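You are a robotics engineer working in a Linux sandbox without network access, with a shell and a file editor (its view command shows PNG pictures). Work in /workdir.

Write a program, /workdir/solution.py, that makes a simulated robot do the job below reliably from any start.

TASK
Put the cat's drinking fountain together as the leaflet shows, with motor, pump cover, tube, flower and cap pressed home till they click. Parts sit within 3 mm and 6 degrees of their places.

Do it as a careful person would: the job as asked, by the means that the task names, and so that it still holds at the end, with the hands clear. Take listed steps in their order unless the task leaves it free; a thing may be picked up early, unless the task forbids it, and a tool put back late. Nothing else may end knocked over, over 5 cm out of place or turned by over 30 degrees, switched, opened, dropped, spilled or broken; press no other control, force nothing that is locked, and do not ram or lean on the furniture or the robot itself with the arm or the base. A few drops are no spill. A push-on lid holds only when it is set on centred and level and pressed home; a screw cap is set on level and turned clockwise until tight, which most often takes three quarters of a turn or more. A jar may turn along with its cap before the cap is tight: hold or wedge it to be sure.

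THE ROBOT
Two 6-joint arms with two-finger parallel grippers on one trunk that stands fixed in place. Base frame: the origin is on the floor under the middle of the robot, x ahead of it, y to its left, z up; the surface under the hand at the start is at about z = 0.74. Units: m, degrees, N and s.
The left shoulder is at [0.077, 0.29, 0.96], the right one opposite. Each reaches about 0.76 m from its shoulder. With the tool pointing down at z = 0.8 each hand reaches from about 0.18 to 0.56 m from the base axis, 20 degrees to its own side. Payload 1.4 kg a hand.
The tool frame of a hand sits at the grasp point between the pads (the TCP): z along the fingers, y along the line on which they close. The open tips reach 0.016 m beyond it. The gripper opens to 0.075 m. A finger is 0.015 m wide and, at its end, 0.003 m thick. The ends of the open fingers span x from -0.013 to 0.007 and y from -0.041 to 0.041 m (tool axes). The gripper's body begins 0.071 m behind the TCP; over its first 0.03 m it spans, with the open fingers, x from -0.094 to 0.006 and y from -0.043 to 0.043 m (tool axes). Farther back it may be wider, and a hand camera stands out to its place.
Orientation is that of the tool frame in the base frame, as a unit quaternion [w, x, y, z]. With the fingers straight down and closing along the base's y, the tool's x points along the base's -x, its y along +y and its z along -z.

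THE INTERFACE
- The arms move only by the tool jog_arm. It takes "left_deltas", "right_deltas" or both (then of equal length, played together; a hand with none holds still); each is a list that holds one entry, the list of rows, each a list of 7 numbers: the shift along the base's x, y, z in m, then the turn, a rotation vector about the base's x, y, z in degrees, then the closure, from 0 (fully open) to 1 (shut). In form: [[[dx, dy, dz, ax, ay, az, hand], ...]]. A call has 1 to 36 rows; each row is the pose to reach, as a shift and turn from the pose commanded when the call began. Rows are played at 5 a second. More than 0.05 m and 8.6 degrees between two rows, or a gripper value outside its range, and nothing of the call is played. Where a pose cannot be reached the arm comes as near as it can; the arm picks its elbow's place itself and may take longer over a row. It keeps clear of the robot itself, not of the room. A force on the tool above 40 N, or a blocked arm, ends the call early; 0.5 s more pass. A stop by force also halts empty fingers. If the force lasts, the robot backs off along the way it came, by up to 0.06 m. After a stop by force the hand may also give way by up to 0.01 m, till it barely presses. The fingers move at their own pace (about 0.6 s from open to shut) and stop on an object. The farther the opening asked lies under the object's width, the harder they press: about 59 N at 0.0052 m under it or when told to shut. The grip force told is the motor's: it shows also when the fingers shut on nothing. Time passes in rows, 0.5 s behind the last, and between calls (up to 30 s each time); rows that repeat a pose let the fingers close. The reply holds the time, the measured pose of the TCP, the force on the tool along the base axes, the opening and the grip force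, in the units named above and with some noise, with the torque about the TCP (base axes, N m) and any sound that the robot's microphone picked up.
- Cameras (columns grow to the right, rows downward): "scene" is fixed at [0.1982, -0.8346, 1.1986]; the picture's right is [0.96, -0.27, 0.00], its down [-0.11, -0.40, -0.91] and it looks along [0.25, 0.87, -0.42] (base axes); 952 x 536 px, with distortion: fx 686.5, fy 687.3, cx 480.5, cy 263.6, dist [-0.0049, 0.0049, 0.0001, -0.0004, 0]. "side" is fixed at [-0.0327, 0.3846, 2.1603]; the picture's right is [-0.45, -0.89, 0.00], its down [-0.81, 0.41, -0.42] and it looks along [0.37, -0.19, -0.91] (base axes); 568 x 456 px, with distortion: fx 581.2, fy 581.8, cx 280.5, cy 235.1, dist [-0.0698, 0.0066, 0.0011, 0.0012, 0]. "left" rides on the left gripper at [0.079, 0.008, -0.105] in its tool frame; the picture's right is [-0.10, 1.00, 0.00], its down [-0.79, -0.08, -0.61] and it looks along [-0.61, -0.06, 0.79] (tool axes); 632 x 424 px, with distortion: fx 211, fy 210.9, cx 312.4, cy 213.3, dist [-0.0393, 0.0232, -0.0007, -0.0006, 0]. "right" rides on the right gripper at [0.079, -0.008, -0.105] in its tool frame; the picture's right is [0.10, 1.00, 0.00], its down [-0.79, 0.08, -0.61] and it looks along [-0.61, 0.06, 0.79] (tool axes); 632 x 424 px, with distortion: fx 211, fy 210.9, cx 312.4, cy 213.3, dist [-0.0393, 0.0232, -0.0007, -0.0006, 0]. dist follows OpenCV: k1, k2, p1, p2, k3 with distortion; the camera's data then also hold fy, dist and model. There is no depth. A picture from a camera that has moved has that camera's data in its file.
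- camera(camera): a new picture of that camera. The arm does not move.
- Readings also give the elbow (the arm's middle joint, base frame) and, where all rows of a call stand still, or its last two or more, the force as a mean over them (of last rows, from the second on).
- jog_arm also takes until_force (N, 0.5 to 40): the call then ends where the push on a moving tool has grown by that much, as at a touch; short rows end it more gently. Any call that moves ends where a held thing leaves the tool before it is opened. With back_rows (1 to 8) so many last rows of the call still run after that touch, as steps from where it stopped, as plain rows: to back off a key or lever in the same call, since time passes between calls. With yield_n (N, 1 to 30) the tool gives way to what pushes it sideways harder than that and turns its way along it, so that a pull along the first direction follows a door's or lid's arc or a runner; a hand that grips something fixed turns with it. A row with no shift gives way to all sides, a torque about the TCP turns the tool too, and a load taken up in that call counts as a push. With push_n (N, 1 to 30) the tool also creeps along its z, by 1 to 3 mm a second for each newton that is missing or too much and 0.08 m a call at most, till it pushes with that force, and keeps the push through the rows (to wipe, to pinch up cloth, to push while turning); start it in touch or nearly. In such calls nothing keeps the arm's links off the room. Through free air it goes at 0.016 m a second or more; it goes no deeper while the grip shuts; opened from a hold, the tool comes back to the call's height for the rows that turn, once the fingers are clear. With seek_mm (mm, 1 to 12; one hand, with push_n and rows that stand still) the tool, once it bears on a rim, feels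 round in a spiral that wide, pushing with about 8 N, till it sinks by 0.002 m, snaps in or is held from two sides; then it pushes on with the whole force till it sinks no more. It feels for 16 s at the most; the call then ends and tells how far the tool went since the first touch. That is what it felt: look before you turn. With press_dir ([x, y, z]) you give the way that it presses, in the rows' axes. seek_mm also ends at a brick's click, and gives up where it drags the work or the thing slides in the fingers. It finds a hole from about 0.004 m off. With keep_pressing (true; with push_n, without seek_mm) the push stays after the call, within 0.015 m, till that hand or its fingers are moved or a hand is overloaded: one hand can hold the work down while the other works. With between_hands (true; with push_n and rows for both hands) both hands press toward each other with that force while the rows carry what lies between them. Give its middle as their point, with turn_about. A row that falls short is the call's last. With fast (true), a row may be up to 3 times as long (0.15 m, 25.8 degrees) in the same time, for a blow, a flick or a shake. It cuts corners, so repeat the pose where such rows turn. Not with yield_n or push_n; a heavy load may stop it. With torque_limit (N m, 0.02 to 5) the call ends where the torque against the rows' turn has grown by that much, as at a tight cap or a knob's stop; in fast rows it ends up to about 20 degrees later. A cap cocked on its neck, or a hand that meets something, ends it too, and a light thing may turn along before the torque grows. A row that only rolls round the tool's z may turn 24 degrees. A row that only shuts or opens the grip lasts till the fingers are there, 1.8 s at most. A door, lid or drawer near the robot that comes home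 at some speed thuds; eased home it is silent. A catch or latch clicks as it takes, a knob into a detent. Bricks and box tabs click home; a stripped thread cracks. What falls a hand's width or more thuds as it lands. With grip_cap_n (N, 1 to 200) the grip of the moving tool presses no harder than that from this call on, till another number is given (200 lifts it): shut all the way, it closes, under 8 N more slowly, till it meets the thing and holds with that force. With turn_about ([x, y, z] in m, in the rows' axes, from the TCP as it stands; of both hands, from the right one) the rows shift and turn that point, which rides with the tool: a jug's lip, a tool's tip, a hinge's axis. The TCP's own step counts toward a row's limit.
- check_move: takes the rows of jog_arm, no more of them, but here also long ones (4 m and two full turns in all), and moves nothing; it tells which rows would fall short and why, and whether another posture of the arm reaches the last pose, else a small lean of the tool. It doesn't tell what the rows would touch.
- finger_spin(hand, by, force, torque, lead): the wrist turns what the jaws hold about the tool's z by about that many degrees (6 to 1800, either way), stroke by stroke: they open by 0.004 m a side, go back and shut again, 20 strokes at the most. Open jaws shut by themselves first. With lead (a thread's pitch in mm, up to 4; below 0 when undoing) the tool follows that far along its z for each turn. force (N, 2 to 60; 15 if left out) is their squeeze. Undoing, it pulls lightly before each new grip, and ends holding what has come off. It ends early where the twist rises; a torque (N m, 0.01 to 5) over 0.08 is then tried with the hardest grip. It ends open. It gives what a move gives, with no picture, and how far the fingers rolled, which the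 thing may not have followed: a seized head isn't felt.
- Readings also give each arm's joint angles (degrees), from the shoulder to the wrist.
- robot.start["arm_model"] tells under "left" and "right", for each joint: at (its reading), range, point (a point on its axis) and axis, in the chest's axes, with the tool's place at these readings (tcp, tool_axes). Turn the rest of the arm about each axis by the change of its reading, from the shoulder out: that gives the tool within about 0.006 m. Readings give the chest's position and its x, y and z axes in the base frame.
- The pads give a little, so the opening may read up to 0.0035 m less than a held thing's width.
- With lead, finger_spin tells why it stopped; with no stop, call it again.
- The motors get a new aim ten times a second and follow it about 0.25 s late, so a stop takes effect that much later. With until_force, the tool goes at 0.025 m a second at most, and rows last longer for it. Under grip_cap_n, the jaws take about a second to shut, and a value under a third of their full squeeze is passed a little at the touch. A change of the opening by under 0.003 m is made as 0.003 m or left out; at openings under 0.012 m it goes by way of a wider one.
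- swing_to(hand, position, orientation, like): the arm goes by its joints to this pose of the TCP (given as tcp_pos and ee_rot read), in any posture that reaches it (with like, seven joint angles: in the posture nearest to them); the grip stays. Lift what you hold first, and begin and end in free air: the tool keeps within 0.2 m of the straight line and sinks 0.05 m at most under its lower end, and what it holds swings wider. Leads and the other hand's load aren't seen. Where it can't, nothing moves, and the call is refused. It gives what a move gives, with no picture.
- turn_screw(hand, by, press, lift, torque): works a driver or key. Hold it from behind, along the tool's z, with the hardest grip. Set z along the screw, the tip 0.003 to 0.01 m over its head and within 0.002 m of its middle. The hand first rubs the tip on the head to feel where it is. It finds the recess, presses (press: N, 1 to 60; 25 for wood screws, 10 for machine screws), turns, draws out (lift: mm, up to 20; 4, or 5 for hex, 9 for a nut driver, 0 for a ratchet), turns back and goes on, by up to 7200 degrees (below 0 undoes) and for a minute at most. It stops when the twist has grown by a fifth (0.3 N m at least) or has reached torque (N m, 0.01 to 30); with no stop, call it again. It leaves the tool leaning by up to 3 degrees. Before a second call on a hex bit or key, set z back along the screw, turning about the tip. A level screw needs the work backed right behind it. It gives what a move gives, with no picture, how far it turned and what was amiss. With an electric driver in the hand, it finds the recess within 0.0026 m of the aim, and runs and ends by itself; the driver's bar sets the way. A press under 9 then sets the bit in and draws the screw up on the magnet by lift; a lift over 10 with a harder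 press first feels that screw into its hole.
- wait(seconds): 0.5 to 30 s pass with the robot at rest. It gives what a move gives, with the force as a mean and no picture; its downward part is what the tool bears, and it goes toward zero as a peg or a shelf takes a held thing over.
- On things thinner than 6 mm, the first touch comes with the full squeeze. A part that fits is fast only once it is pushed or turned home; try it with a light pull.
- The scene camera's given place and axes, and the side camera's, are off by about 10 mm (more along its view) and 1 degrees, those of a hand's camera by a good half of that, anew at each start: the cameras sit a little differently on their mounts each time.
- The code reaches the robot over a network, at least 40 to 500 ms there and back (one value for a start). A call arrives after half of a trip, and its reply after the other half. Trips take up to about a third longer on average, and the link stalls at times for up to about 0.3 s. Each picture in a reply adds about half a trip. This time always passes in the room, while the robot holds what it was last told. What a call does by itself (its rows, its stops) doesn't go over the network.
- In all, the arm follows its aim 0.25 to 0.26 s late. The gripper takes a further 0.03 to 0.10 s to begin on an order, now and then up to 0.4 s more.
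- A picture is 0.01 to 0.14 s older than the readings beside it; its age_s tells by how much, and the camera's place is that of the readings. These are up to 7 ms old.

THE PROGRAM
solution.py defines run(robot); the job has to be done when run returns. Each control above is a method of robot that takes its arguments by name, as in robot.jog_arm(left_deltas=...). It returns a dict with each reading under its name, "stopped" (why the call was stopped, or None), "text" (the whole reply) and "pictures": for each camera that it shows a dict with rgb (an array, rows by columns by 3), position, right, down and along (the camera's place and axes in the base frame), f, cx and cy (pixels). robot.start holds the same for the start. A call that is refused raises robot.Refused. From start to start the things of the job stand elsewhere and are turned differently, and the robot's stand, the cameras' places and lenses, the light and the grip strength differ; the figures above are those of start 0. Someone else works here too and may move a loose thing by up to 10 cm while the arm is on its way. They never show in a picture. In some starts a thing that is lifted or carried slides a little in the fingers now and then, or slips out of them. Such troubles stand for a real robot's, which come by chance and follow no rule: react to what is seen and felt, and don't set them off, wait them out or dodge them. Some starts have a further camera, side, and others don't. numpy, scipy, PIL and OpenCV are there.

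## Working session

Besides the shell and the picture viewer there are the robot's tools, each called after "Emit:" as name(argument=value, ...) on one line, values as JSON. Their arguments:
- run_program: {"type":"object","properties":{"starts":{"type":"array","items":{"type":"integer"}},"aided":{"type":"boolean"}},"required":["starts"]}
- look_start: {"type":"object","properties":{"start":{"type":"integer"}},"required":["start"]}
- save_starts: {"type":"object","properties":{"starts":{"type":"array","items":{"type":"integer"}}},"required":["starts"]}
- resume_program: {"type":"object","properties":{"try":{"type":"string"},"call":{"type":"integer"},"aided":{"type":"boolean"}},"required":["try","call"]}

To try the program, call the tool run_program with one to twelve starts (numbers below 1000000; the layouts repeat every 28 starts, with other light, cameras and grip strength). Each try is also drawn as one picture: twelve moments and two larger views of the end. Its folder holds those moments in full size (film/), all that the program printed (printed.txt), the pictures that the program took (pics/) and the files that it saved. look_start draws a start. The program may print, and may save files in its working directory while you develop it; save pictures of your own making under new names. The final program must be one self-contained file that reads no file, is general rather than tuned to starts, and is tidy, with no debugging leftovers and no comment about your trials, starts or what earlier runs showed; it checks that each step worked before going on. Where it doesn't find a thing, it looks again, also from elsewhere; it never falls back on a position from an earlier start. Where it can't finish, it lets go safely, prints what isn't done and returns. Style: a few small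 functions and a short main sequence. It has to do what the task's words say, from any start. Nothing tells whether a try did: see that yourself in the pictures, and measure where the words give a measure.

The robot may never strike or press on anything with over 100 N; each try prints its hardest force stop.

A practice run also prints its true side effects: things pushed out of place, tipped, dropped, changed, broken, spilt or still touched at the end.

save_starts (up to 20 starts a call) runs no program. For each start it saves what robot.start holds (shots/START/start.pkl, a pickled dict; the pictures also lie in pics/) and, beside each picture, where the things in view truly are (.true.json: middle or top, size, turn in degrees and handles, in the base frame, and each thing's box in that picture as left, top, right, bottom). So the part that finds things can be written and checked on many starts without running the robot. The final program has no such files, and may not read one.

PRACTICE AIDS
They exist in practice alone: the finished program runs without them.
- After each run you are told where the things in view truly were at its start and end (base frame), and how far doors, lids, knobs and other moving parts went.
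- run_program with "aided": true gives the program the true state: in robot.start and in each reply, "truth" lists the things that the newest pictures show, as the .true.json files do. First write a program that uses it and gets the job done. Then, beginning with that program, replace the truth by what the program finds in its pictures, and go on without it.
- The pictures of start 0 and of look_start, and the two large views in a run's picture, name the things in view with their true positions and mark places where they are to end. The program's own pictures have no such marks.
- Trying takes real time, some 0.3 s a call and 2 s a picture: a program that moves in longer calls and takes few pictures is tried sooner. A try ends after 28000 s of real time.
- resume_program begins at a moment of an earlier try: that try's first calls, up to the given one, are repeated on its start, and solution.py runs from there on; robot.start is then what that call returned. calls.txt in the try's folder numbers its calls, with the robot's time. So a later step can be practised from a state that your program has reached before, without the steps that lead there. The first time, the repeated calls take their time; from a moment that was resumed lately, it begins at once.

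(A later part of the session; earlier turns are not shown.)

```bash
cd /workdir; wc -l src/*; cat src/j_act.py
```

```text
  101 src/a_geometry.py
  232 src/b_parts.py
  200 src/c_view.py
  108 src/d_find.py
  195 src/e_arm.py
   58 src/f_survey.py
  106 src/g_clear.py
  157 src/h_world.py
  205 src/i_plan.py
  353 src/j_act.py
  112 src/k_main.py
 1827 total


# ---------------------------------------------------------------- moving about

# Poses from which a hand looks at the table: bearing outward, distance from the arm's base, height, lean.
PARKING = (25, 270, 970, 0)
FIRST_TOUR = [PARKING, (-5, 310, 950, 5), (-35, 340, 950, 5), (-30, 490, 970, 22), (-3, 490, 970, 22), (22, 470, 970, 22)]
SECOND_TOUR = [(10, 520, 930, 25), (-15, 520, 930, 25), (-40, 500, 950, 22), (-22, 400, 940, 10), (10, 400, 920, 10),
               (15, 230, 930, -5), (-40, 250, 930, -5)]


def lookout(arm, bearing, distance, height, lean):
    return shift(*arm.base[:2]) @ turn('z', arm.side * bearing) @ shift(distance, 0, height) @ pointing(0, lean)


def lookouts_on(work, point):
    """Three lookouts, for the nearer arm, round a point."""
    arm = work.nearest(point)
    lean = np.clip((arm.distance(point) - 400) / 8, 0, 25)
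    distance = np.clip(arm.distance(point) - 5 * lean, 260, 520)
    return [(arm, (np.clip(arm.side * arm.heading(point) + aside, -45, 30), distance, 940, lean)) for aside in (0, 12, -12)]


def way_to(arm, goal, ground, points, inward):
    """Poses that lead over everything to above the goal. The arm swings as it is at the nearer end, or drawn in by a share."""
    ends = arm.within_reach(np.array([arm.tool, goal]))
    joints = arm.joints_for(ends)
    posture = (1 - inward) * joints[arm.distance(ends[:, :3, 3]).argmin()] + inward * arm.joints_for(lookout(arm, *PARKING))
    corners = [joints[0], *(np.r_[end[0], posture[1:4], end[4:]] for end in joints), joints[1]]
    way = arm.pose_for(along_line(np.array(corners) * [2, 1.5, 1, 1, 1, 1], 7) / [2, 1.5, 1, 1, 1, 1])
    for _ in range(2):
        heights = way[:, 2, 3] + ground.lift(apply(way, points))
        way[:, 2, 3] = np.minimum(np.maximum.accumulate(heights), np.maximum.accumulate(heights[::-1])[::-1])
        way = arm.within_reach(way)
    return way


def travel(work, arm, goal, post=None):
    """Goes to above the goal, by the way that keeps best off what stands round the table."""
    ground, points = work.ground(arm.held), np.r_[hand_points(WIDEST), hand_points(0)]
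    if arm.held:
        points = np.r_[points, apply(arm.grip, skin_points(arm.held.kind, 10))]
    ways = [way_to(arm, goal, ground, points, inward) for inward in (0, .15, .3, .5)]
    way = min(ways, key=lambda way: ground.intrusion(apply(way, points)).max())
    arm.post = None
    arm.move([way[0], way[0], *way])
    arm.post, arm.lag = post, np.zeros(3)


def park(work, arm):
    if arm.post != 'parked':
        travel(work, arm, lookout(arm, *PARKING), 'parked')


def go(work, arm, goal):
    """Goes to above the goal, with the other arm out of the way."""
    if work.other(arm).post == 'watching':
        park(work, arm)
    park(work, work.other(arm))
    travel(work, arm, goal)


def come_to_watch(work, arm, busy):
    """Brings a free hand to where it sees the fountain from above and aside, clear of the other hand's poses there."""
    middle, others = work.basin.middle, apply(busy, hand_points(WIDEST)).reshape(-1, 3)
    posts = [shift(*middle[:2]) @ turn('z', arm.heading(middle)) @ shift(-back, aside * arm.side, 985) @ pointing(0, 15)
             for back, aside in sorted(product(range(60, 221, 20), (165, 185, 205)), key=sum)]
    arm.opening = WIDEST
    go(work, arm, max(posts, key=lambda post: min(cdist(apply(post, hand_points(WIDEST)), others).min(), 60)))
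    arm.move([], rest=4)
    for _ in range(2):
        work.look(arm)
    if norm(work.basin.middle - middle) > 15:
        raise Moved('the basin has been moved')
    arm.post = 'watching'


def tour(work, lookouts):
    """Yields a view from each lookout, with the fingers wide open."""
    for arm, spot in lookouts:
        go(work, arm, lookout(arm, *spot))
        if arm.opening < WIDEST:
            arm.set_fingers(WIDEST)
        yield arm.view()


def sought(work, anyhow=False):
    kinds = dict.fromkeys(work.missing())
    return [(kind, lying) for kind in kinds for lying in (False, True) if lying == (kind is TUBE) or anyhow and not kind.square]


def survey(work):
    """Finds the table and the parts on it."""
    views = list(tour(work, product(work.arms, FIRST_TOUR)))
    for view in views:
        view.mount = view.arm.mount
    calibrate(work.arms, views)
    for view in views:
        view.tool = view.arm.truly(view.reading)
    work.take_in([sighting for view in views for sighting in sightings(view, sought(work))])
    for view in views:
        view.tool = view.arm.truly(view.reading)
        work.match(view)
    work.table = table_map(views, work.things)
    work.room = room_map(work.table)


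def search(work):
    """Looks for the things that are missing: where they were last, then all over the table."""
    near = [spot for thing in work.lost for spot in lookouts_on(work, thing.middle)]
    found, views = [], tour(work, near + list(product(work.arms, SECOND_TOUR + FIRST_TOUR)))
    while not work.complete() and (view := next(views, None)):
        work.match(view)
        found += sightings(view, sought(work, anyhow=True))
        work.take_in(found, least=.3)
    work.take_in(found)
    work.lost = []


# ---------------------------------------------------------------- taking and leaving parts

# Where a part is tried on its seat, one after the other: along the camera's line of sight and across it.
TRIALS = ((0, 0), (-1.8, 0), (1.8, 0), (0, 1.5), (0, -1.5), (-3.8, 0), (3.8, 0), (0, 0))


def home_in(work, arm, goal, within, looks):
    """Steers and looks by turns, till a picture shows the tool at its goal: the joints have play."""
    for _ in range(looks):
        arm.steer(arm.within_reach(goal()), .7 * within)
        work.look(arm)
        if arm.off(arm.within_reach(goal())) < within:
            break


def expect(work, thing):
    if thing not in work.seen:
        work.lose(work.basin if thing in work.fountain else thing)
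        raise Trouble(f'the {thing.kind.name} is not where it was')


def close_in(work, arm, thing, grasp, opening):
    """Brings the open fingers round a thing, looking on the way down."""
    places = {other: other.middle for other in work.things}

    def over(gap):
        if any(other not in work.things or norm(other.middle - place) > 15 for other, place in places.items()):
            raise Moved('something has been moved')
        return raised(thing.pose @ grasp, gap)

    go(work, arm, over(30))
    arm.set_fingers(opening)
    work.look(arm)
    home_in(work, arm, lambda: over(25), 2.5, 4)
    expect(work, thing)
    home_in(work, arm, lambda: over(0), 1.6, 3)


def pick(work, arm, thing, grasp):
    kind = thing.kind
    close_in(work, arm, thing, grasp, kind.width + TAKE)
    grip = inv(arm.tool) @ thing.pose
    arm.set_fingers(0, grip_cap_n=60 if kind.clicks or kind is CARTRIDGE else 45 if kind.square else 25)
    if abs(arm.width - kind.width + 1.5) > 4:
        arm.set_fingers(kind.width + TAKE)
        raise Trouble(f'the fingers did not close on the {kind.name}')
    arm.held, arm.grip = thing, shifted(grip, [0, -apply(grip, np.array([0, 0, kind.grip + 7]))[1], 0])
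    arm.rise(20)
    work.look(arm)


def foot_height(arm):
    """How high over the table the held part's foot is, or else the fingertips."""
    return (arm.tool @ (arm.grip if arm.held else shift(z=TIP)))[2, 3] - TABLE


def sink(arm, level, force):
    """Lowers the held part towards a level over the table, till it bears on something. The arm gives under a push."""
    free = min(arm.push, 2)
    for _ in range(30):
        push = max(arm.push - free, 0)
        gap = foot_height(arm) + push / 5 - level
        if gap < -2.5 or push > (force if gap < 4 else max(force, 9)):
            break
        arm.nudge([0, 0, -np.clip(gap / 2, 2.5, 7 if push < 3 else 3.5)], 3)


def unload(arm, lead=np.zeros(3)):
    """Takes the push off the hand, and with it the lead by which it was drawn in."""
    for _ in range(4):
        if arm.push < 4:
            break
        arm.nudge([0, 0, arm.push / 1.8] - .75 * lead, 3)
        lead = lead / 4


def press(work, arm, more=0):
    """Pushes straight down till the fountain's parts have clicked, and so many more. It gives up where it slides off."""
    lead, lowest = np.zeros(3), foot_height(arm) - 12
    for _ in range(36):
        if work.clicks_due + more <= 0 or arm.push > 33 or foot_height(arm) + arm.push / 5 < lowest:
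            break
        before, lead = lead, -arm.drift * (arm.push + 2) * (arm.push > 3)
        arm.nudge(lead - before - [0, 0, 2.5], 3)
    unload(arm, lead)


def release(work, arm, opening):
    """Lets go of the part and draws the fingers up off it."""
    arm.set_fingers(opening)
    kind, arm.held = arm.held.kind, None
    arm.rise(kind.height - kind.grip + 12)


def put_down(work, arm, places):
    """Stands the held part on the best of the places on the table."""
    thing, place = arm.held, spun_to_suit(work, arm, places)
    go(work, arm, raised(place, 25) @ inv(arm.grip))
    work.look(arm)
    for gap in (25, 6):
        home_in(work, arm, lambda: raised(place, gap) @ inv(arm.grip), 2.5, 2)
    sink(arm, place[2, 3] - TABLE, 3)
    thing.pose = shifted(place, ((arm.tool @ arm.grip)[:3, 3] - place[:3, 3]) * [1, 1, 0])
    unload(arm)
    release(work, arm, thing.kind.width + TAKE)
    work.look(arm)


def let_go(work, arm):
    """Sets down whatever the hand still holds, however that lies in the fingers; it is then to be found anew."""
    thing = arm.held
    arm.move([], rest=5)
    thing.pose = arm.tool @ arm.grip
    if arm.holds:
        lowest = apply(thing.pose, skin_points(thing.kind, 10))[:, 2].min()
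        upright = shift(*thing.middle[:2], lowest) @ turn('z', angle_of(thing.pose[1, 0], thing.pose[0, 0]))
        arm.grip, thing.pose = inv(arm.tool) @ upright, upright
        thing.pose = spun_to_suit(work, arm, free_places(work, thing, work.ground(thing)))
        go(work, arm, raised(thing.pose, 30) @ inv(arm.grip))
        goal = raised(thing.pose, 20) @ inv(arm.grip)
        work.match(arm.view())
        arm.steer(arm.within_reach(goal), 3)
        sink(arm, -5, 4)
        unload(arm)
    work.lose(thing)
    release(work, arm, arm.width + TAKE)


def drag(work, arm, thing, way):
    """Bears on a part with the shut fingers and draws it nearer."""
    close_in(work, arm, thing, dragging_grasp(work, arm, thing), 0)
    start, level = arm.tool, 3 if thing.kind.square else foot_height(arm) - 10
    for _ in range(4):
        sink(arm, level, 7)
        arm.nudge(25 * way, 6)
    thing.pose = shifted(thing.pose, (arm.tool - start)[:3, 3] * [.7, .7, 0])
    arm.nudge(-arm.lag)
    arm.rise(70)
    work.look(arm)


def ease_toward(arm, goal):
    """Moves a wide part only a little toward its goal, and the dish toward its high side: it may lever the tube out."""
    offset = (goal - arm.tool)[:3, 3] * [1, 1, 0]
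    tilt = arm.held.pose[:3, 2] * [1, 1, 0] * (arm.held.kind is DISH)
    arm.steer(shifted(goal, 1.3 * unit(offset - 160 * tilt) - offset), .8)


def gap_left(thing, seat, eye):
    """How far a part is over its seat (a pose), with what its tilt adds on the high side.

    A picture hardly shows a round part's distance, so its height also counts as it would be on the seat's axis.
    """
    offset, sight = (thing.pose - seat)[:3, 3], eye - thing.middle
    if thing.kind.square:
        return offset[2] + thing.kind.radius * max(norm(thing.pose[2, :2]) - .014, 0)
    behind = max(-offset[:2] @ sight[:2], 0) * sight[2] / (sight[:2] @ sight[:2])
    return offset[2] + min(behind, 3) + min(thing.kind.radius, 20) * max(norm(thing.pose[2, :2]) - .035, 0)


def enter(work, arm, seat):
    """Lowers the held part into its seat (a pose in the basin's frame), trying a little aside where it catches."""
    kind = arm.held.kind
    depth = kind.mouth - kind.home

    def over(height):
        return work.basin.pose @ raised(seat, height) @ inv(arm.grip)

    if kind.square:
        come_to_watch(work, work.other(arm), np.array([over(height) for height in (0, depth / 2, depth + 15)]))
    else:
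        park(work, work.other(arm))
    travel(work, arm, over(depth + 15))
    sight = unit((work.look(arm).eye - arm.held.middle) * [1, 1, 0])
    home_in(work, arm, lambda: over(max(depth + 12, 82 - kind.home)), 2, 3)
    expect(work, work.basin)
    gap = depth + 1
    for trial, aside in enumerate(np.dot(TRIALS, [sight, np.cross([0, 0, 1], sight)])):
        with suppress(Blocked):
            if kind.square and gap < depth - 20:
                ease_toward(arm, over(gap + 3))
            else:
                home_in(work, arm, lambda: shifted(over(gap + 3), aside * (kind.square or gap > depth - 4)), .8, 8)
        sink(arm, kind.home + kind.drop - 3 * kind.square, 13 if kind is CARTRIDGE else 6)
        unload(arm)
        eye = work.look(arm, pushed=True).eye
        gap = gap_left(arm.held, work.basin.pose @ seat, eye)
        if gap - kind.drop < min(depth - 2, kind.proud + .25 * trial):
            return
        arm.rise(4)
    raise Trouble(f'the {kind.name} does not go into its seat')


def check_seat(work, arm):
    """Takes the newest part for loose again, unless it has clicked home or a picture shows it in its seat."""
    thing, view = work.fountain[-1], work.look(arm)
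    seated = Thing(thing.kind, thing.pose)
    match = fit(view, [on_table(thing, 2, 2, 3, 1)], work.things)[thing]
    aside = norm(np.cross(thing.middle - seated.middle, unit(thing.middle - view.eye)))
    work.check = match, aside, step_between(seated.pose, thing.pose)
    astray = match.count > 30 and (match.share < .35 or aside > 2.2 or thing.pose[2, 2] < np.cos(np.radians(5.5)))
    if astray and (work.clicks_due > 0 or not thing.kind.clicks):
        work.loose.append(work.fountain.pop())
    else:
        thing.pose = seated.pose


def insert(work, arm, seat):
    """Puts the held part in its seat and lets go. Those on the basin's floor are pressed home in the grip."""
    thing, kind = arm.held, arm.held.kind
    seat = inv(work.basin.pose) @ spun_to_suit(work, arm, work.basin.pose @ seat[None], True)
    enter(work, arm, seat)
    if kind in (MOTOR, COVER):
        press(work, arm, 1)
    elif kind is CARTRIDGE:
        sink(arm, 2, 26)
        unload(arm)
    release(work, arm, kind.width + LEAVE)
    thing.pose = work.basin.pose @ seat
    work.loose.remove(thing)
    work.fountain.append(thing)
    check_seat(work, arm)


def press_on(work, thing):
    """Presses a seated part home with the fingertips: pressed in the grip, a tall one may lever a lower one out."""
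    arm, grasp, opening = pressing_grasp(work, thing)
    close_in(work, arm, thing, grasp, opening + 8)
    arm.set_fingers(opening)
    press(work, arm)
    arm.rise(8)
    arm.set_fingers(opening + 8)
    arm.rise(thing.pose[2, 3] - TABLE + thing.kind.height + 20 - foot_height(arm))
    check_seat(work, arm)
```

```bash
cd /workdir; cat src/k_main.py; cat src/e_arm.py
```

```text
# ---------------------------------------------------------------- the job

def carry(work, thing, barred=None):
    """Makes the next move with a part on its way to its seat, or out of a barred area."""
    move = next_move(work, thing, barred)
    if move is None:
        if barred is not None:
            raise Trouble(f'the {thing.kind.name} is in the way')
        return fetch(work, thing)
    try:
        pick(work, move.arm, thing, move.grasp)
    except Moved:
        raise
    except Trouble:
        thing.failed += ((move.arm, thing.pose @ move.grasp),)
        raise
    if move.is_seat:
        insert(work, move.arm, move.place)
    else:
        put_down(work, move.arm, move.place[None])


def clear(work, thing, by, margin):
    """Carries the other parts out of the way along which a thing is to be shifted."""
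    for _ in range(12):
        if others := [other for other in in_the_way(work, swept(thing, by, margin)) if other is not thing]:
            carry(work, others[0], swept(thing, by, margin + 14))


def fetch(work, thing):
    """Makes room in front of a part that cannot be taken, and drags it nearer if it still cannot."""
    arm = work.nearest(thing.middle)
    way = unit((arm.base - thing.middle) * [1, 1, 0])
    clear(work, thing, (110 if thing.kind.square else 230) * way, max(14, 60 - thing.kind.radius))
    if next_move(work, thing) is None:
        drag(work, arm, thing, way)


def slide_basin(work, by):
    arm, grasp = wall_grasp(work, by)
    close_in(work, arm, work.basin, grasp, 30)
    arm.set_fingers(0, grip_cap_n=40)
    start = arm.tool
    for _ in range(2):
        arm.nudge((by - (arm.tool - start)[:3, 3]) * [1, 1, 0], 8)
    arm.nudge(-.6 * arm.lag * [1, 1, 0])
    for thing in work.fountain:
        thing.pose = shifted(thing.pose, (arm.tool - start)[:3, 3] * [1, 1, 0])
    arm.set_fingers(24)
    arm.rise(35)
    work.look(arm)
    expect(work, work.basin)


def set_basin(work):
    """Slides the basin to where the hands reach well into it, moving parts aside first."""
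    by = basin_shift(work)
    if by.any():
        clear(work, work.basin, by, 14)
        slide_basin(work, by)
    work.site = work.basin.middle


def advance(work, step):
    """Does the next thing that is needed for a step of the leaflet."""
    kind = STEPS[step]
    if not work.table.any():
        survey(work)
    search(work)
    things = [thing for thing in work.loose if thing.kind is kind]
    if BASIN in work.missing():
        raise Trouble('the basin is nowhere to be seen')
    if norm(work.basin.middle - work.site) > 30 and step <= STEPS.index(HOLDER):
        set_basin(work)
    elif len(work.fountain) > step + 1:
        press_on(work, [thing for thing in work.fountain if thing.kind.clicks][-1])
    elif things:
        carry(work, things[0])
    else:
        raise Trouble(f'the {kind.name} is nowhere to be seen')


def free_hands(work):
    for arm in work.arms:
        if arm.held:
            let_go(work, arm)


def fit_part(work, step):
    """Tries till a step's part sits in the fountain and all has clicked. Tells whether it does."""
    for _ in range(14):
        try:
            free_hands(work)
            advance(work, step)
        except Trouble as trouble:
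            print('Trying again:', trouble)
        if len(work.fountain) > step + 1 and work.clicks_due <= 0:
            return True
    return False


def run(robot):
    work, done = Workplace(robot), 0
    while done < len(STEPS) and fit_part(work, done):
        done += 1
    with suppress(Trouble):
        free_hands(work)
        for arm in work.arms:
            park(work, arm)
    print('Not fitted: ' + ', '.join(kind.name for kind in STEPS[done:]) if STEPS[done:] else 'The fountain is put together.')


# ---------------------------------------------------------------- the arms

UPPER_ARM, FOREARM, ELBOW_BEND, WRIST, HAND = 264.0, 252.2, 13.77, 74.0, (44.0, 0.0, 166.3)
JOINT_RANGES = np.array([(-145, 170), (-85, 115), (ELBOW_BEND + 13, 172), (-85, 85), (5, 175), (-115, 115)])
WIDEST = 75.0
PAD, TIP = 11.0, 16.0       # how far beyond the TCP the fingers take a part, and where they end
# How far an arm's readings may be off: each joint's (degrees), then the place of its base (mm).
ARM_DOUBT = np.array([.5, .6, 1.5, 2, 1.5, 2.5, 12, 4, 5])


def pose_in(reply, hand):
    pose = shift(*1000 * np.array(reply[hand + '_tcp_pos']))
    pose[:3, :3] = Rotation.from_quat(np.roll(reply[hand + '_ee_rot'], -1)).as_matrix()
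    return pose


class Arm:
    """One arm. Its poses are true ones: what the pictures show of its readings' error is allowed for."""

    def __init__(self, robot, hand):
        self.robot, self.hand, self.side = robot, hand, 1 if hand == 'left' else -1
        self.base = np.array([60.0, 300 * self.side, 960])
        self.reply, self.opening, self.post = robot.start, WIDEST, None
        self.error, self.error_spread = np.zeros(9), np.diag(ARM_DOUBT ** 2)
        self.mount, self.mount_share = None, -1
        self.lag = np.zeros(3)              # how far the tool has fallen behind its commands since it last moved freely
        self.clicks = 0                     # how many parts were heard to click home, less those that popped out again
        self.held = self.grip = None        # the thing in its fingers, and that thing's pose in the tool's frame

    def joints(self, poses):
        wrist = apply(poses, -np.array([HAND]))[..., 0, :] - self.base
        swing = angle_of(wrist[..., 1], wrist[..., 0])
        rest = turn('z', -swing) @ poses
        pitch = angle_of(rest[..., 0, 2], rest[..., 2, 2]) % 360
        rest = turn('y', -pitch) @ rest
        out = norm(wrist[..., :2], axis=-1) - 20 - WRIST * np.sin(np.radians(pitch))
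        up = wrist[..., 2] - WRIST * np.cos(np.radians(pitch))
        bend = np.arccos(np.clip((out ** 2 + up ** 2 - UPPER_ARM ** 2 - FOREARM ** 2) / (2 * UPPER_ARM * FOREARM), -1, 1))
        shoulder = angle_of(out, up) - angle_of(FOREARM * np.sin(bend), UPPER_ARM + FOREARM * np.cos(bend))
        elbow = np.degrees(bend) + ELBOW_BEND
        return np.stack([-self.side * swing, shoulder, elbow, pitch - shoulder - elbow,
                         90 - self.side * angle_of(-rest[..., 1, 2], rest[..., 2, 2]),
                         -self.side * angle_of(-rest[..., 0, 1], rest[..., 0, 0])], -1)

    def tool_at(self, joints):
        swing, shoulder, elbow, pitch, sway, roll = np.moveaxis(joints, -1, 0)
        return (shift(*self.base) @ turn('z', -self.side * swing) @ shift(x=20) @ turn('y', shoulder) @ shift(z=UPPER_ARM)
                @ turn('y', elbow - ELBOW_BEND) @ shift(z=FOREARM) @ turn('y', pitch + ELBOW_BEND) @ shift(z=WRIST)
                @ turn('x', self.side * (90 - sway)) @ turn('z', -self.side * roll) @ shift(*HAND))

    def truly(self, reading, error=None):
        return self.pose_for(self.joints(reading), error)

    def pose_for(self, joints, error=None):
        """The tool's true pose at these joint readings."""
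        error = self.error if error is None else error
        return shifted(self.tool_at(joints + error[:6]), error[6:])

    def joints_for(self, poses):
        """The joint readings at which the tool truly has these poses."""
        return self.joints(shifted(poses, -self.error[6:])) - self.error[:6]

    def elbow(self, poses):
        """The least that the elbow may be bent by: when it is nearly straight, the readings go far wrong."""
        read, ideal = self.joints_for(poses)[..., 2], self.joints(poses)[..., 2]
        return np.minimum(read, ideal) - .3 * abs(read - ideal)

    def leeway(self, poses):
        """How many degrees the joints stay from their limits."""
        joints = self.joints_for(poses)
        joints[..., 2] = self.elbow(poses)
        return np.minimum(joints - JOINT_RANGES[:, 0], JOINT_RANGES[:, 1] - joints).min(-1)

    def distance(self, points):
        return norm((points - self.base - self.error[6:])[..., :2], axis=-1)

    def heading(self, point):
        return angle_of(point[1] - self.base[1], point[0] - self.base[0])

    def within_reach(self, poses):
        """The poses, drawn in where they are too far out, and with no joint past its end."""
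        inward = unit((self.base - poses[..., :3, 3]) * [1, 1, 0])
        options = np.array([shifted(poses, by * inward) for by in range(0, 120, 3)])
        first = (self.elbow(options) > JOINT_RANGES[2, 0]).argmax(0)
        return self.pose_for(np.clip(self.joints_for(shifted(poses, 3 * first[..., None] * inward)), *JOINT_RANGES.T))

    def error_effect(self, reading):
        """How each of the nine errors shifts and turns the tool."""
        tool = self.truly(reading)
        return np.transpose([step_between(tool, self.truly(reading, self.error + .01 * way)) / .01 for way in np.eye(9)])

    def doubt(self, reading):
        """How far the tool may be from where it is taken to be, along and about its own axes."""
        effect = np.kron(np.eye(2), reading[:3, :3].T) @ self.error_effect(reading)
        return np.sqrt(np.diag(effect @ self.error_spread @ effect.T)) + np.repeat([1.3, .2], 3)

    def learn(self, reading, seen):
        """Takes in that a picture showed the tool at one pose while it read another."""
        effect = self.error_effect(reading)
        self.error_spread += np.diag([.03] * 3 + [.08] * 3 + [.7] * 3) ** 2
        noise = np.diag([1, 1, 1, .3, .3, .3]) ** 2
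        gain = self.error_spread @ effect.T @ inv(effect @ self.error_spread @ effect.T + noise)
        self.error = self.error + gain @ step_between(self.truly(reading), seen)
        self.error[6:] += step_between(self.truly(reading), seen)[:3]
        self.error_spread -= gain @ effect @ self.error_spread

    @property
    def reading(self):
        return pose_in(self.reply, self.hand)

    @property
    def tool(self):
        return self.truly(self.reading)

    @property
    def width(self):
        return 1000 * self.reply[self.hand + '_width']

    @property
    def push(self):
        """With how many newtons the tool presses down."""
        return self.reply.get(self.hand + '_mean force', self.reply[self.hand + '_ft_force'])[2]

    @property
    def drift(self):
        """How far the joints' give takes the hand outward for each newton with which it presses down."""
        outward = unit((self.tool[:3, 3] - self.base) * [1, 1, 0])
        lever = self.tool[:3, :3] @ np.add(HAND, (0, 0, WRIST + TIP)) @ outward
        return (.25 + lever / 120) * outward

    @property
    def holds(self):
        return self.held is not None and self.width > 3

    def listen(self, reply):
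        heard = ' '.join(re.findall('heard:.*', reply['text']))
        self.clicks += len(re.findall('snap|click', heard)) - heard.count('pop')
        return reply

    def view(self):
        picture = self.listen(self.robot.camera(camera=self.hand))['pictures'][self.hand]
        if self.mount_share < .9 and self.opening == WIDEST:
            self.mount, self.mount_share = max((self.mount, self.mount_share), true_mount(picture, self.reading, self.width),
                                               key=lambda entry: entry[1])
        view = View(picture, self.tool, self.mount)
        view.blank_out(self.tool, self.width)
        view.arm, view.reading = self, self.reading
        return view

    def move(self, poses, pace=30.0, rest=2, **options):
        """Moves through the poses with at most pace mm a row, and rests there."""
        rows = [self.reading]
        for pose in poses:
            start, step = rows[-1], step_between(rows[-1], self.tool_at(self.joints_for(pose)))
            count = int(max(norm(step[:3]) / pace, norm(step[3:]) / 7)) + 1
            rows += [stepped(start, step * k / count) for k in range(1, count + 1)]
        rows += rows[-1:] * rest
        for first in range(0, len(rows) - 1, 36):
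            deltas = [[*(step_between(rows[first], row) / [1000, 1000, 1000, 1, 1, 1]).tolist(), 1 - self.opening / WIDEST]
                      for row in rows[first + 1:first + 37]]
            try:
                self.reply = self.listen(self.robot.jog_arm(**{self.hand + '_deltas': [deltas]}, **options))
            except self.robot.Refused as refusal:
                raise Trouble(f'a move of the {self.hand} arm was refused') from refusal
            if self.reply['stopped'] or 'meet the other arm' in self.reply['text']:
                self.lag = np.zeros(3)
                raise Trouble(f'the {self.hand} arm was stopped')
        self.lag = self.lag + (rows[-1] - self.reading)[:3, 3]

    def nudge(self, step, pace=10.0):
        self.move([stepped(self.tool, np.r_[step, 0, 0, 0][:6])], pace)

    def rise(self, by):
        self.move([self.within_reach(raised(self.tool, by))], 8)

    def off(self, pose):
        """How far the tool is from a pose; height and turns count less."""
        return norm(step_between(self.tool, pose) * [1, 1, .4, .4, .4, .4])

    def steer(self, pose, within=1.5):
        """Goes to a pose in free air, and makes up for how far the soft joints fall short."""
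        for _ in range(5):
            if self.off(pose) < within:
                return
            self.nudge(step_between(self.tool, pose) * [1, 1, 1, .8, .8, .8])
            if self.push > 14 or norm(self.lag[:2]) > 11:
                raise Blocked(f'the {self.hand} hand met something')
        if self.off(pose) > within + 3:
            raise Trouble(f'the {self.hand} hand does not get there')

    def set_fingers(self, opening, **options):
        self.opening = float(np.clip(opening, 0, WIDEST))
        self.move([], rest=6, **options)
```

```bash
cd /workdir; cat src/b_parts.py; cat src/h_world.py
```

```text
# ---------------------------------------------------------------- the parts

# How a picture changes from inside an edge to outside it (brightness and two hues), on a rim's near and far side.
EITHER, DARKER, LIGHTER, WARMER = (0, 0, 0), (-1, 0, 0), (1, 0, 0), (-.2, 1, 1)
FOOT, TOP, RIDGE, HOLLOW = (EITHER, EITHER), (DARKER, EITHER), (DARKER, DARKER), (LIGHTER, LIGHTER)
# A solid is a ring or a square frame; a rim is an edge that shows in pictures, or a ring of so many dots.
Solid = namedtuple('Solid', 'colour inner outer low high x y square', defaults=(0, 0, False))
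Rim = namedtuple('Rim', 'radius height sides x y shape dots', defaults=(0, 0, 'round', 0))


@dataclass(frozen=True, eq=False)
class Kind:
    name: str
    solids: list
    rims: list
    width: float = 0        # across the place where it is gripped
    grip: float = 0         # how far over its foot the fingertips stay
    mouth: float = 0        # height of its foot over the table when it meets its seat
    home: float = 0         # the same when it is home
    proud: float = 4.5      # how far over that it may seem to be once it has gone in
    drop: float = 0         # how far over that it is let go, where the fingers have no room
    seats: tuple = ((0, 0),)
    faces: tuple = ()       # if it clicks home: the heights at which fingertips can press on it, with their opening
    turns: tuple = (0,)     # turns about the upright that colour alone does not tell apart

    @property
    def radius(self):
        return max(solid.outer for solid in self.solids)

    @property
    def height(self):
        return max(solid.high for solid in self.solids)

    @property
    def square(self):
        return self.solids[0].square

    @property
    def clicks(self):
        return bool(self.faces)


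CORNERS = ((38, 38), (-38, 38), (-38, -38), (38, -38))
BASIN = Kind(
    'basin',
    [Solid('teal', 75.8, 79.5, 0, 69.5, square=True), Solid('teal', 0, 79.5, 0, 8, square=True),
     Solid('teal', 20.6, 24.5, 7, 14.3), Solid('teal', 14.9, 17.9, 7, 16.3, 50), Solid('teal', 0, 2.9, 7, 48, -50)],
    [Rim(79.5, 1.9, FOOT, shape='square'), Rim(77.42, 68.51, (LIGHTER, WARMER), shape='bead'),
     Rim(21.42, 12.76, HOLLOW), Rim(24.4, 14.62, RIDGE), Rim(24.43, 7.99, HOLLOW), Rim(19.96, 8.51, RIDGE),
     Rim(14.7, 16.7, HOLLOW, 50), Rim(17.91, 16.66, RIDGE, 50), Rim(17.21, 7.44, HOLLOW, 50), Rim(14.55, 8.11, RIDGE, 50),
     Rim(2.38, 49.41, RIDGE, -50)],
    width=4, grip=50, turns=(0, 90, 180, 270))
MOTOR = Kind(
    'motor', [Solid('black', 6.9, 19.78, 0, 24), Solid('black', 6.9, 16.5, 23, 30)],
    [Rim(19.53, .38, HOLLOW), Rim(19.83, 23.53, (EITHER, LIGHTER)), Rim(16.4, 28.96, (DARKER, LIGHTER)), Rim(6.83, 29.16, HOLLOW)],
    width=40, grip=12, mouth=14.5, home=8, faces=((29.5, 20),))
ROTOR = Kind(
    'rotor', [Solid('pale', 0, 11.34, 16.5, 29), Solid('black', 0, 6.04, 0, 17)],
    [Rim(6.02, .23, HOLLOW), Rim(11.48, 18.04, RIDGE), Rim(11.5, 28.74, RIDGE, shape='blades')],
    width=23, grip=20, mouth=38, home=20.5, turns=(0, 15, 30))
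COVER = Kind(
    'pump cover', [Solid('grey', 0, 19.87, 0, 22), Solid('grey', 3.2, 5.85, 21, 34)],
    [Rim(19.88, -.06, FOOT), Rim(19.8, 21.37, TOP), Rim(5.88, 22.05, HOLLOW), Rim(5.85, 32.96, TOP), Rim(3.15, 34.11, HOLLOW)],
    width=40, grip=8, mouth=49.5, home=32, faces=((22, 22),))
SLEEVE = Kind(
    'sleeve', [Solid('blue', 20.6, 27.92, 0, 32)],
    [Rim(28.01, .31, FOOT), Rim(27.82, 31.69, TOP), Rim(20.59, 31.92, HOLLOW)],
    width=56, grip=17, mouth=54, home=14.8)
TUBE = Kind(
    'tube', [Solid('pale', 6.3, 9.01, 2, 76), Solid('white', 6.3, 14, 0, 3)],
    [Rim(13.93, .7, RIDGE), Rim(14.07, 2.87, RIDGE), Rim(8.88, 75.14, TOP), Rim(6.06, 76.16, HOLLOW), Rim(7.2, 0, FOOT)],
    width=18, grip=50, mouth=66, home=54, faces=((3, 22.5), (76, 10)))
CARTRIDGE = Kind(
    'cartridge', [Solid('beige', 0, 13.95, 0, 42)],
    [Rim(13.94, 1.09, FOOT), Rim(13.67, 41.09, TOP)],
    width=28, grip=32, mouth=16.3, home=8, proud=5.5, seats=((50, 0),))
FLOAT = Kind(
    'float', [Solid('red', 3.6, 12.77, 0, 18)],
    [Rim(12.77, .02, FOOT), Rim(12.78, 17.52, TOP), Rim(3.5, 17.83, HOLLOW)],
    width=26, grip=8, mouth=48, home=8, drop=25, seats=((-50, 0),))
HOLDER = Kind(
    'filter holder',
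    [Solid('pale', 70.5, 75.4, 0, 18, square=True), Solid('white', 75, 80, 10.5, 13, square=True),
     Solid('white', 0, 75, 0, 3, square=True), Solid('white', 10, 14, 2, 26.6)]
    + [Solid('white', 21.6, 24.5, 2, 7, x, y) for x, y in CORNERS],
    [Rim(80.21, 13.2, FOOT, shape='square'), Rim(75.54, 18.34, RIDGE, shape='square'), Rim(70.6, 18.35, HOLLOW, shape='square'),
     Rim(9.9, 26.56, HOLLOW), Rim(13.93, 26.19, TOP), Rim(13.67, 2.47, HOLLOW)]
    + [rim._replace(x=x, y=y) for x, y in CORNERS
       for rim in (Rim(21.61, 7.43, HOLLOW), Rim(24.64, 7.37, RIDGE), Rim(14.99, 2.64, HOLLOW, dots=8))],
    width=28, grip=10, mouth=130, home=59)
FILTER = Kind(
    'filter', [Solid('white', 0, 17.8, 0, 16.7), Solid('green', 17.8, 20.6, 0, 16.6)],
    [Rim(20.55, .73, FOOT), Rim(20.52, 16.56, TOP), Rim(17.8, 16.46, RIDGE)],
    width=42, grip=7, mouth=66.5, home=62, seats=CORNERS)
DISH = Kind(
    'dish',
    [Solid('grey', 78, 80, 0, 21, square=True), Solid('grey', 0, 80, 0, 17.7, square=True),
     Solid('grey', 10, 13.97, 17, 35)],
    [Rim(79.86, 20.43, FOOT, shape='square'), Rim(79.84, .01, FOOT, shape='square'), Rim(10.02, 35.22, HOLLOW), Rim(13.94, 34.58, TOP),
     Rim(50.14, 17.35, HOLLOW, dots=16), Rim(62.17, 17.33, HOLLOW, dots=24)],
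    width=28, grip=21, mouth=116, home=72.7, proud=1.7)
FLOWER = Kind(
    'flower', [Solid('white', 0, 26.5, 15, 18.6), Solid('white', 0, 13.24, 0, 16), Solid('white', 0, 5.35, 18, 26.7)],
    [Rim(27.98, 18.29, FOOT, shape='petals'), Rim(5.51, 26.4, TOP), Rim(5.42, 18.85, HOLLOW)],
    width=11, grip=20, mouth=130, home=117.6, faces=((18.6, 17),), turns=(0, 15, 30))
CAP = Kind(
    'cap', [Solid('yellow', 0, 10.75, 0, 15.5)],
    [Rim(10.71, .19, FOOT), Rim(10.68, 15.37, TOP)],
    width=22, grip=4.5, mouth=144, home=136, faces=((15.5, 4),))
STEPS = [MOTOR, ROTOR, COVER, SLEEVE, TUBE, CARTRIDGE, FLOAT, HOLDER] + [FILTER] * 4 + [DISH, FLOWER, CAP]


@dataclass(eq=False)
class Thing:
    kind: Kind
    pose: np.ndarray        # of the middle of its foot, z along its axis
    failed: tuple = ()      # the arms and the tool's orientations with which it could not be taken
    misses: int = 0         # how many pictures in a row should have shown it and did not

    @property
    def middle(self):
        return apply(self.pose, np.array([0, 0, self.kind.height / 2]))

    @property
    def lying(self):
        return abs(self.pose[2, 2]) < .6

    def edges(self, eye):
        """Its edges, in its own frame, for an eye there: points, directions along and outward, sides."""
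        pieces = ([rim_points(rim, eye) for rim in self.kind.rims]
                  + [flank_points(solid, eye) for solid in self.kind.solids])
        points, along, outward, sides = map(np.concatenate, zip(*pieces))
        return points, along, outward, sides * (self.pose[2, 2] > .6)


def spread(solid, flat):
    """How far points (x, y) lie from a solid's axis, in its own sense: round or square."""
    x, y = flat[..., 0] - solid.x, flat[..., 1] - solid.y
    return np.maximum(abs(x), abs(y)) if solid.square else np.hypot(x, y)


def outside(solid, points):
    """How far points (in the thing's frame) lie outside a solid, taken without its hole."""
    return np.maximum(spread(solid, points) - solid.outer, abs(points[..., 2] - (solid.low + solid.high) / 2)
                      - (solid.high - solid.low) / 2)


def resting(kind, lying=False):
    """The pose of a part that rests on the table with its middle over the origin."""
    if not lying:
        return shift(z=TABLE)
    corners = np.array([(side * solid.outer, 0, z - kind.height / 2) for solid in kind.solids
                        for z in (solid.low, solid.high) for side in (-1, 1)])
    tips = turn('y', np.arange(65, 116))
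    depths = apply(tips, corners)[..., 2].min(1)
    return shift(z=TABLE - depths.max()) @ tips[depths.argmax()] @ shift(z=-kind.height / 2)


def hits(solid, points, eye, slack):
    """Which lines of sight from the points to the eye pass through the solid, shrunk by slack."""
    way = eye - points
    way = np.where(abs(way) < 1e-6, 1e-6, way)
    reach = solid.outer - slack
    a = ([solid.x - reach, solid.y - reach, solid.low + slack] - points) / way
    b = ([solid.x + reach, solid.y + reach, solid.high - slack] - points) / way
    first, last = np.maximum(np.minimum(a, b).max(1), 0), np.minimum(np.maximum(a, b).min(1), 1)
    nearest = (([solid.x, solid.y] - points[:, :2]) * way[:, :2]).sum(1) / (way[:, :2] ** 2).sum(1)
    at_first, at_last, at_nearest = (spread(solid, points + way * t[:, None])
                                     for t in (first, last, np.clip(nearest, first, last)))
    inside_hole = np.maximum(at_first, at_last) < solid.inner + slack if solid.inner else False
    return (last > first) & (solid.square | (at_nearest < reach)) & ~np.asarray(inside_hole)


def rim_points(rim, eye):
    """Points along a rim with their outward directions."""
    radius, spacing = rim.radius, 2.5
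    if rim.shape in ('square', 'bead'):
        along = np.arange(10 - radius, radius - 9, spacing)
        outward, sides = np.tile([1.0, 0, 0], (len(along), 1)), 4
        points = np.c_[np.full(len(along), radius), along, 0 * along]
    elif rim.shape == 'petals':
        arc = np.radians(np.arange(-40, 41, 16))
        outward, sides = np.c_[np.cos(arc), np.sin(arc), 0 * arc], 8
        points = 10 * outward + [radius - 10, 0, 0]
    elif rim.shape == 'blades':
        along, face = np.tile([5.5, 7, 8.5, 10], 2), np.repeat([1.0, -1], 4)
        outward, sides = np.c_[0 * face, face, 0 * face], 8
        points = np.c_[along, .7 * face, 0 * face]
    elif rim.dots:
        arc = np.radians(np.arange(0, 360 * (norm(eye) < (400 if rim.dots > 8 else 260)), 60))
        outward, sides = np.c_[np.cos(arc), np.sin(arc), 0 * arc], rim.dots
        points = (2 if rim.dots > 8 else 1.4) * outward + [radius, 0, 0]
    else:
        outward, sides = np.array([[1.0, 0, 0]]), max(12, int(2 * np.pi * radius / spacing))
        points = radius * outward
    turns = turn('z', np.arange(sides) * 360 / sides)
    points = apply(turns, points).reshape(-1, 3) + [rim.x, rim.y, rim.height]
    outward = apply(turns, outward).reshape(-1, 3)
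    along = np.cross([0, 0, 1], outward)
    if rim.shape == 'bead':
        upward = unit(np.cross(along, eye - points))
        points = points + 1.8 * upward * np.sign(upward[:, 2:])
    near = (outward * (eye - points)).sum(1, keepdims=True) > 0
    return points, along, outward, np.where(near, *rim.sides)


def flank_points(solid, eye):
    """Points along the two lines where a round solid's wall turns away from the eye."""
    toward = eye[:2] - [solid.x, solid.y]
    heights = np.arange(solid.low + 2.5, solid.high - 1, 1.8)
    if solid.square or norm(toward) < 1.2 * solid.outer or len(heights) < 4:
        heights = heights[:0]
    spread_by = np.arccos(min(1, solid.outer / (norm(toward) + 1e-9)))
    arc = np.repeat(np.arctan2(toward[1], toward[0]) + np.array([spread_by, -spread_by]), len(heights))
    outward = np.c_[np.cos(arc), np.sin(arc), 0 * arc]
    points = solid.outer * outward + np.c_[solid.x + 0 * arc, solid.y + 0 * arc, np.tile(heights, 2)]
    return points, 0 * points + [0, 0, 1], outward, 0 * points


def hidden(points, eye, things, owner=None):
    """Which points the things hide from the eye."""
    behind = np.zeros(len(points), bool)
    rays = unit(points - eye)
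    for thing in things:
        near = norm(np.cross(rays, thing.middle - eye), axis=1) < 1.5 * thing.kind.radius + thing.kind.height / 2
        if near.any():
            frame = inv(thing.pose)
            for solid in thing.kind.solids:
                behind[near] |= hits(solid, apply(frame, points[near]), apply(frame, eye), .6 if thing is owner else -.5)
    return behind




# ---------------------------------------------------------------- what is known of the workplace

def overall(matches):
    count = sum(match.count for match in matches.values())
    return Match(count, sum(match.count * match.share for match in matches.values()) / max(count, 1))


class Workplace:
    """The arms, the table and the parts on it, kept up to date with each picture."""

    def __init__(self, robot):
        self.arms = [Arm(robot, 'left'), Arm(robot, 'right')]
        self.fountain = []          # the basin, then the parts that sit in it
        self.loose = []
        self.lost = []              # things that are not where they were
        self.seen = []              # the things that the last picture showed where they are taken to be
        self.site = np.zeros(3)     # where the basin was last found to stand well
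        self.table = height_map([]) > 0
        self.room = height_map([])

    @property
    def things(self):
        return self.fountain + self.loose

    @property
    def basin(self):
        return self.fountain[0]

    @property
    def clicks_due(self):
        return sum(thing.kind.clicks for thing in self.fountain) - sum(arm.clicks for arm in self.arms)

    def other(self, arm):
        return self.arms[arm is self.arms[0]]

    def nearest(self, point):
        return min(self.arms, key=lambda arm: arm.distance(point))

    def ground(self, without=None):
        return Ground([thing for thing in self.things if thing is not without], self.room)

    def look(self, arm, pushed=False):
        view = arm.view()
        if arm.held:
            if arm.width < arm.held.kind.width - 6:
                raise Trouble(f'the {arm.held.kind.name} has slipped')
            self.match_held(view, pushed)
        if arm.held and self.other(arm).post == 'watching':
            view = self.watch(arm, view)
        else:
            self.match(view)
        if arm.held:
            arm.held.pose = arm.tool @ arm.grip
        return view

    def match_held(self, view, pushed):
        """Finds how the held part lies in the fingers. A push may swivel it there; its distance hardly shows."""
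        arm, thing = view.arm, view.arm.held
        frame, closing = view.tool @ shift(z=PAD), view.tool[:3, 1]
        axis = unit(np.cross(np.cross(closing, (view.tool @ arm.grip)[:3, 2]), closing))
        frame[:3, :3] = np.c_[np.cross(closing, axis), closing, axis]

        def fitted(swivel, doubt=(.5, 1.4, .7, 2, 2)):
            thing.pose = frame @ turn('y', swivel) @ inv(frame) @ view.tool @ arm.grip
            body = Body([thing], frame, (1 if thing.kind.square else .04, *doubt))
            return fit(view, [body], self.things)[thing].share, thing.pose

        share, pose = fitted(0)
        others = [fitted(swivel) for swivel in (-5, 5) if pushed or share < .55]
        others += [fitted(0, (.5, 4, 1, 8, 4))] if share < .55 else []
        thing.pose = max([(max(share + (.08 if pushed else .2), .6), pose)] + others, key=lambda entry: entry[0])[1]
        arm.held_share = share
        arm.grip = inv(view.tool) @ thing.pose

    def watch(self, arm, own_view):
        """Finds a held part from the other hand, for it hides the fountain from its own."""
        thing, view, lift = arm.held, self.other(arm).view(), 4
        view.blank_out(arm.tool, arm.width)
        self.match(view)
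        if thing.kind is DISH and thing.pose[2, 3] < TABLE + DISH.home + 14:
            # How far the tube stands out of the dish's collar tells the dish's height.
            tube = Thing(TUBE, shift(*thing.pose[:2, 3], TABLE + TUBE.home))
            if fit(own_view, [on_table(tube, .7, 4, 0, 0)], [tube, thing])[tube].share > .5:
                thing.pose, lift = raised(thing.pose, TABLE + TUBE.home - tube.pose[2, 3]), .1
        if fit(view, [on_table(thing, 4, lift, 1, 1.5)], self.things)[thing].share > .45 or lift < 1:
            arm.learn(arm.reading, thing.pose @ inv(arm.grip))
        return view

    def match(self, view):
        """Finds where the tool is among the things, and looks for those that are not in their places."""
        held = [arm.held for arm in self.arms]
        groups = [self.fountain] + [[thing] for thing in self.loose if thing not in held and norm(thing.middle - view.eye) < 450]
        tool, poses, doubt = view.tool, [thing.pose for thing in self.things], view.arm.doubt(view.reading)
        doubt *= view.arm.post != 'watching'
        groups, missed, self.seen = [group for group in groups if group], [], []
        while groups:
            matches = fit(view, [on_table(group[0], 2.5, spin=1.5)._replace(things=group) for group in groups], self.things, doubt)
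            matches = [overall({thing: matches[thing] for thing in group}) for group in groups]
            self.shares = {group[0]: match for group, match in zip(groups, matches)}
            poor = [count > 0 and share < .45 for count, share in matches]
            if not any(poor):
                self.seen = [thing for group, match in zip(groups, matches) if match.count >= 12 for thing in group]
                view.arm.learn(view.reading, view.tool)
                break
            missed += [group for group, match, bad in zip(groups, matches, poor) if bad and match.count >= 20]
            groups = [group for group, bad in zip(groups, poor) if not bad]
            view.tool = tool
            for thing, pose in zip(self.things, poses):
                thing.pose = pose
        for group in missed:
            if self.follow(view, group):
                self.seen += group
            else:
                group[0].misses += 1
                if group[0].misses > 3:
                    self.lose(group[0])
        for thing in self.seen:
            thing.misses = 0

    def follow(self, view, group):
        """Looks for a thing that may have been moved: a large one by its outline, a small one by its colour."""
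        thing, poses = group[0], [member.pose for member in group]
        if thing.kind.square:
            for doubt in (10, 44):
                match = overall(fit(view, [on_table(thing, doubt, spin=3)._replace(things=group)], self.things))
                if match.count > 150 and match.share > .6:
                    return True
                for member, pose in zip(group, poses):
                    member.pose = pose
            return False
        found = [sighting for sighting in sightings(view, [(thing.kind, thing.lying)])
                 if sighting.quality > .45 and norm(sighting.thing.middle - thing.middle) < 130]
        for best, *_ in choose(found, [thing.kind], taken=[other for other in self.things if other is not thing]):
            thing.pose = settled(best)
        return thing.pose is not poses[0]

    def lose(self, thing):
        """Takes it that a thing is not where it was."""
        thing.misses = 4
        self.loose = [other for other in self.loose if other is not thing]
        self.lost = [other for other in self.lost if other is not thing] + [thing]

    def missing(self):
        kinds = [BASIN] + STEPS
        for thing in self.things:
            kinds.remove(thing.kind)
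        return kinds

    def complete(self):
        return not self.missing() and self.basin.misses < 4

    def take_in(self, found, least=.1):
        """Adds the missing things that the sightings show."""
        for best, *_ in choose(found, self.missing(), taken=self.things, least=least):
            (self.fountain if best.thing.kind is BASIN else self.loose).append(Thing(best.thing.kind, settled(best)))
```

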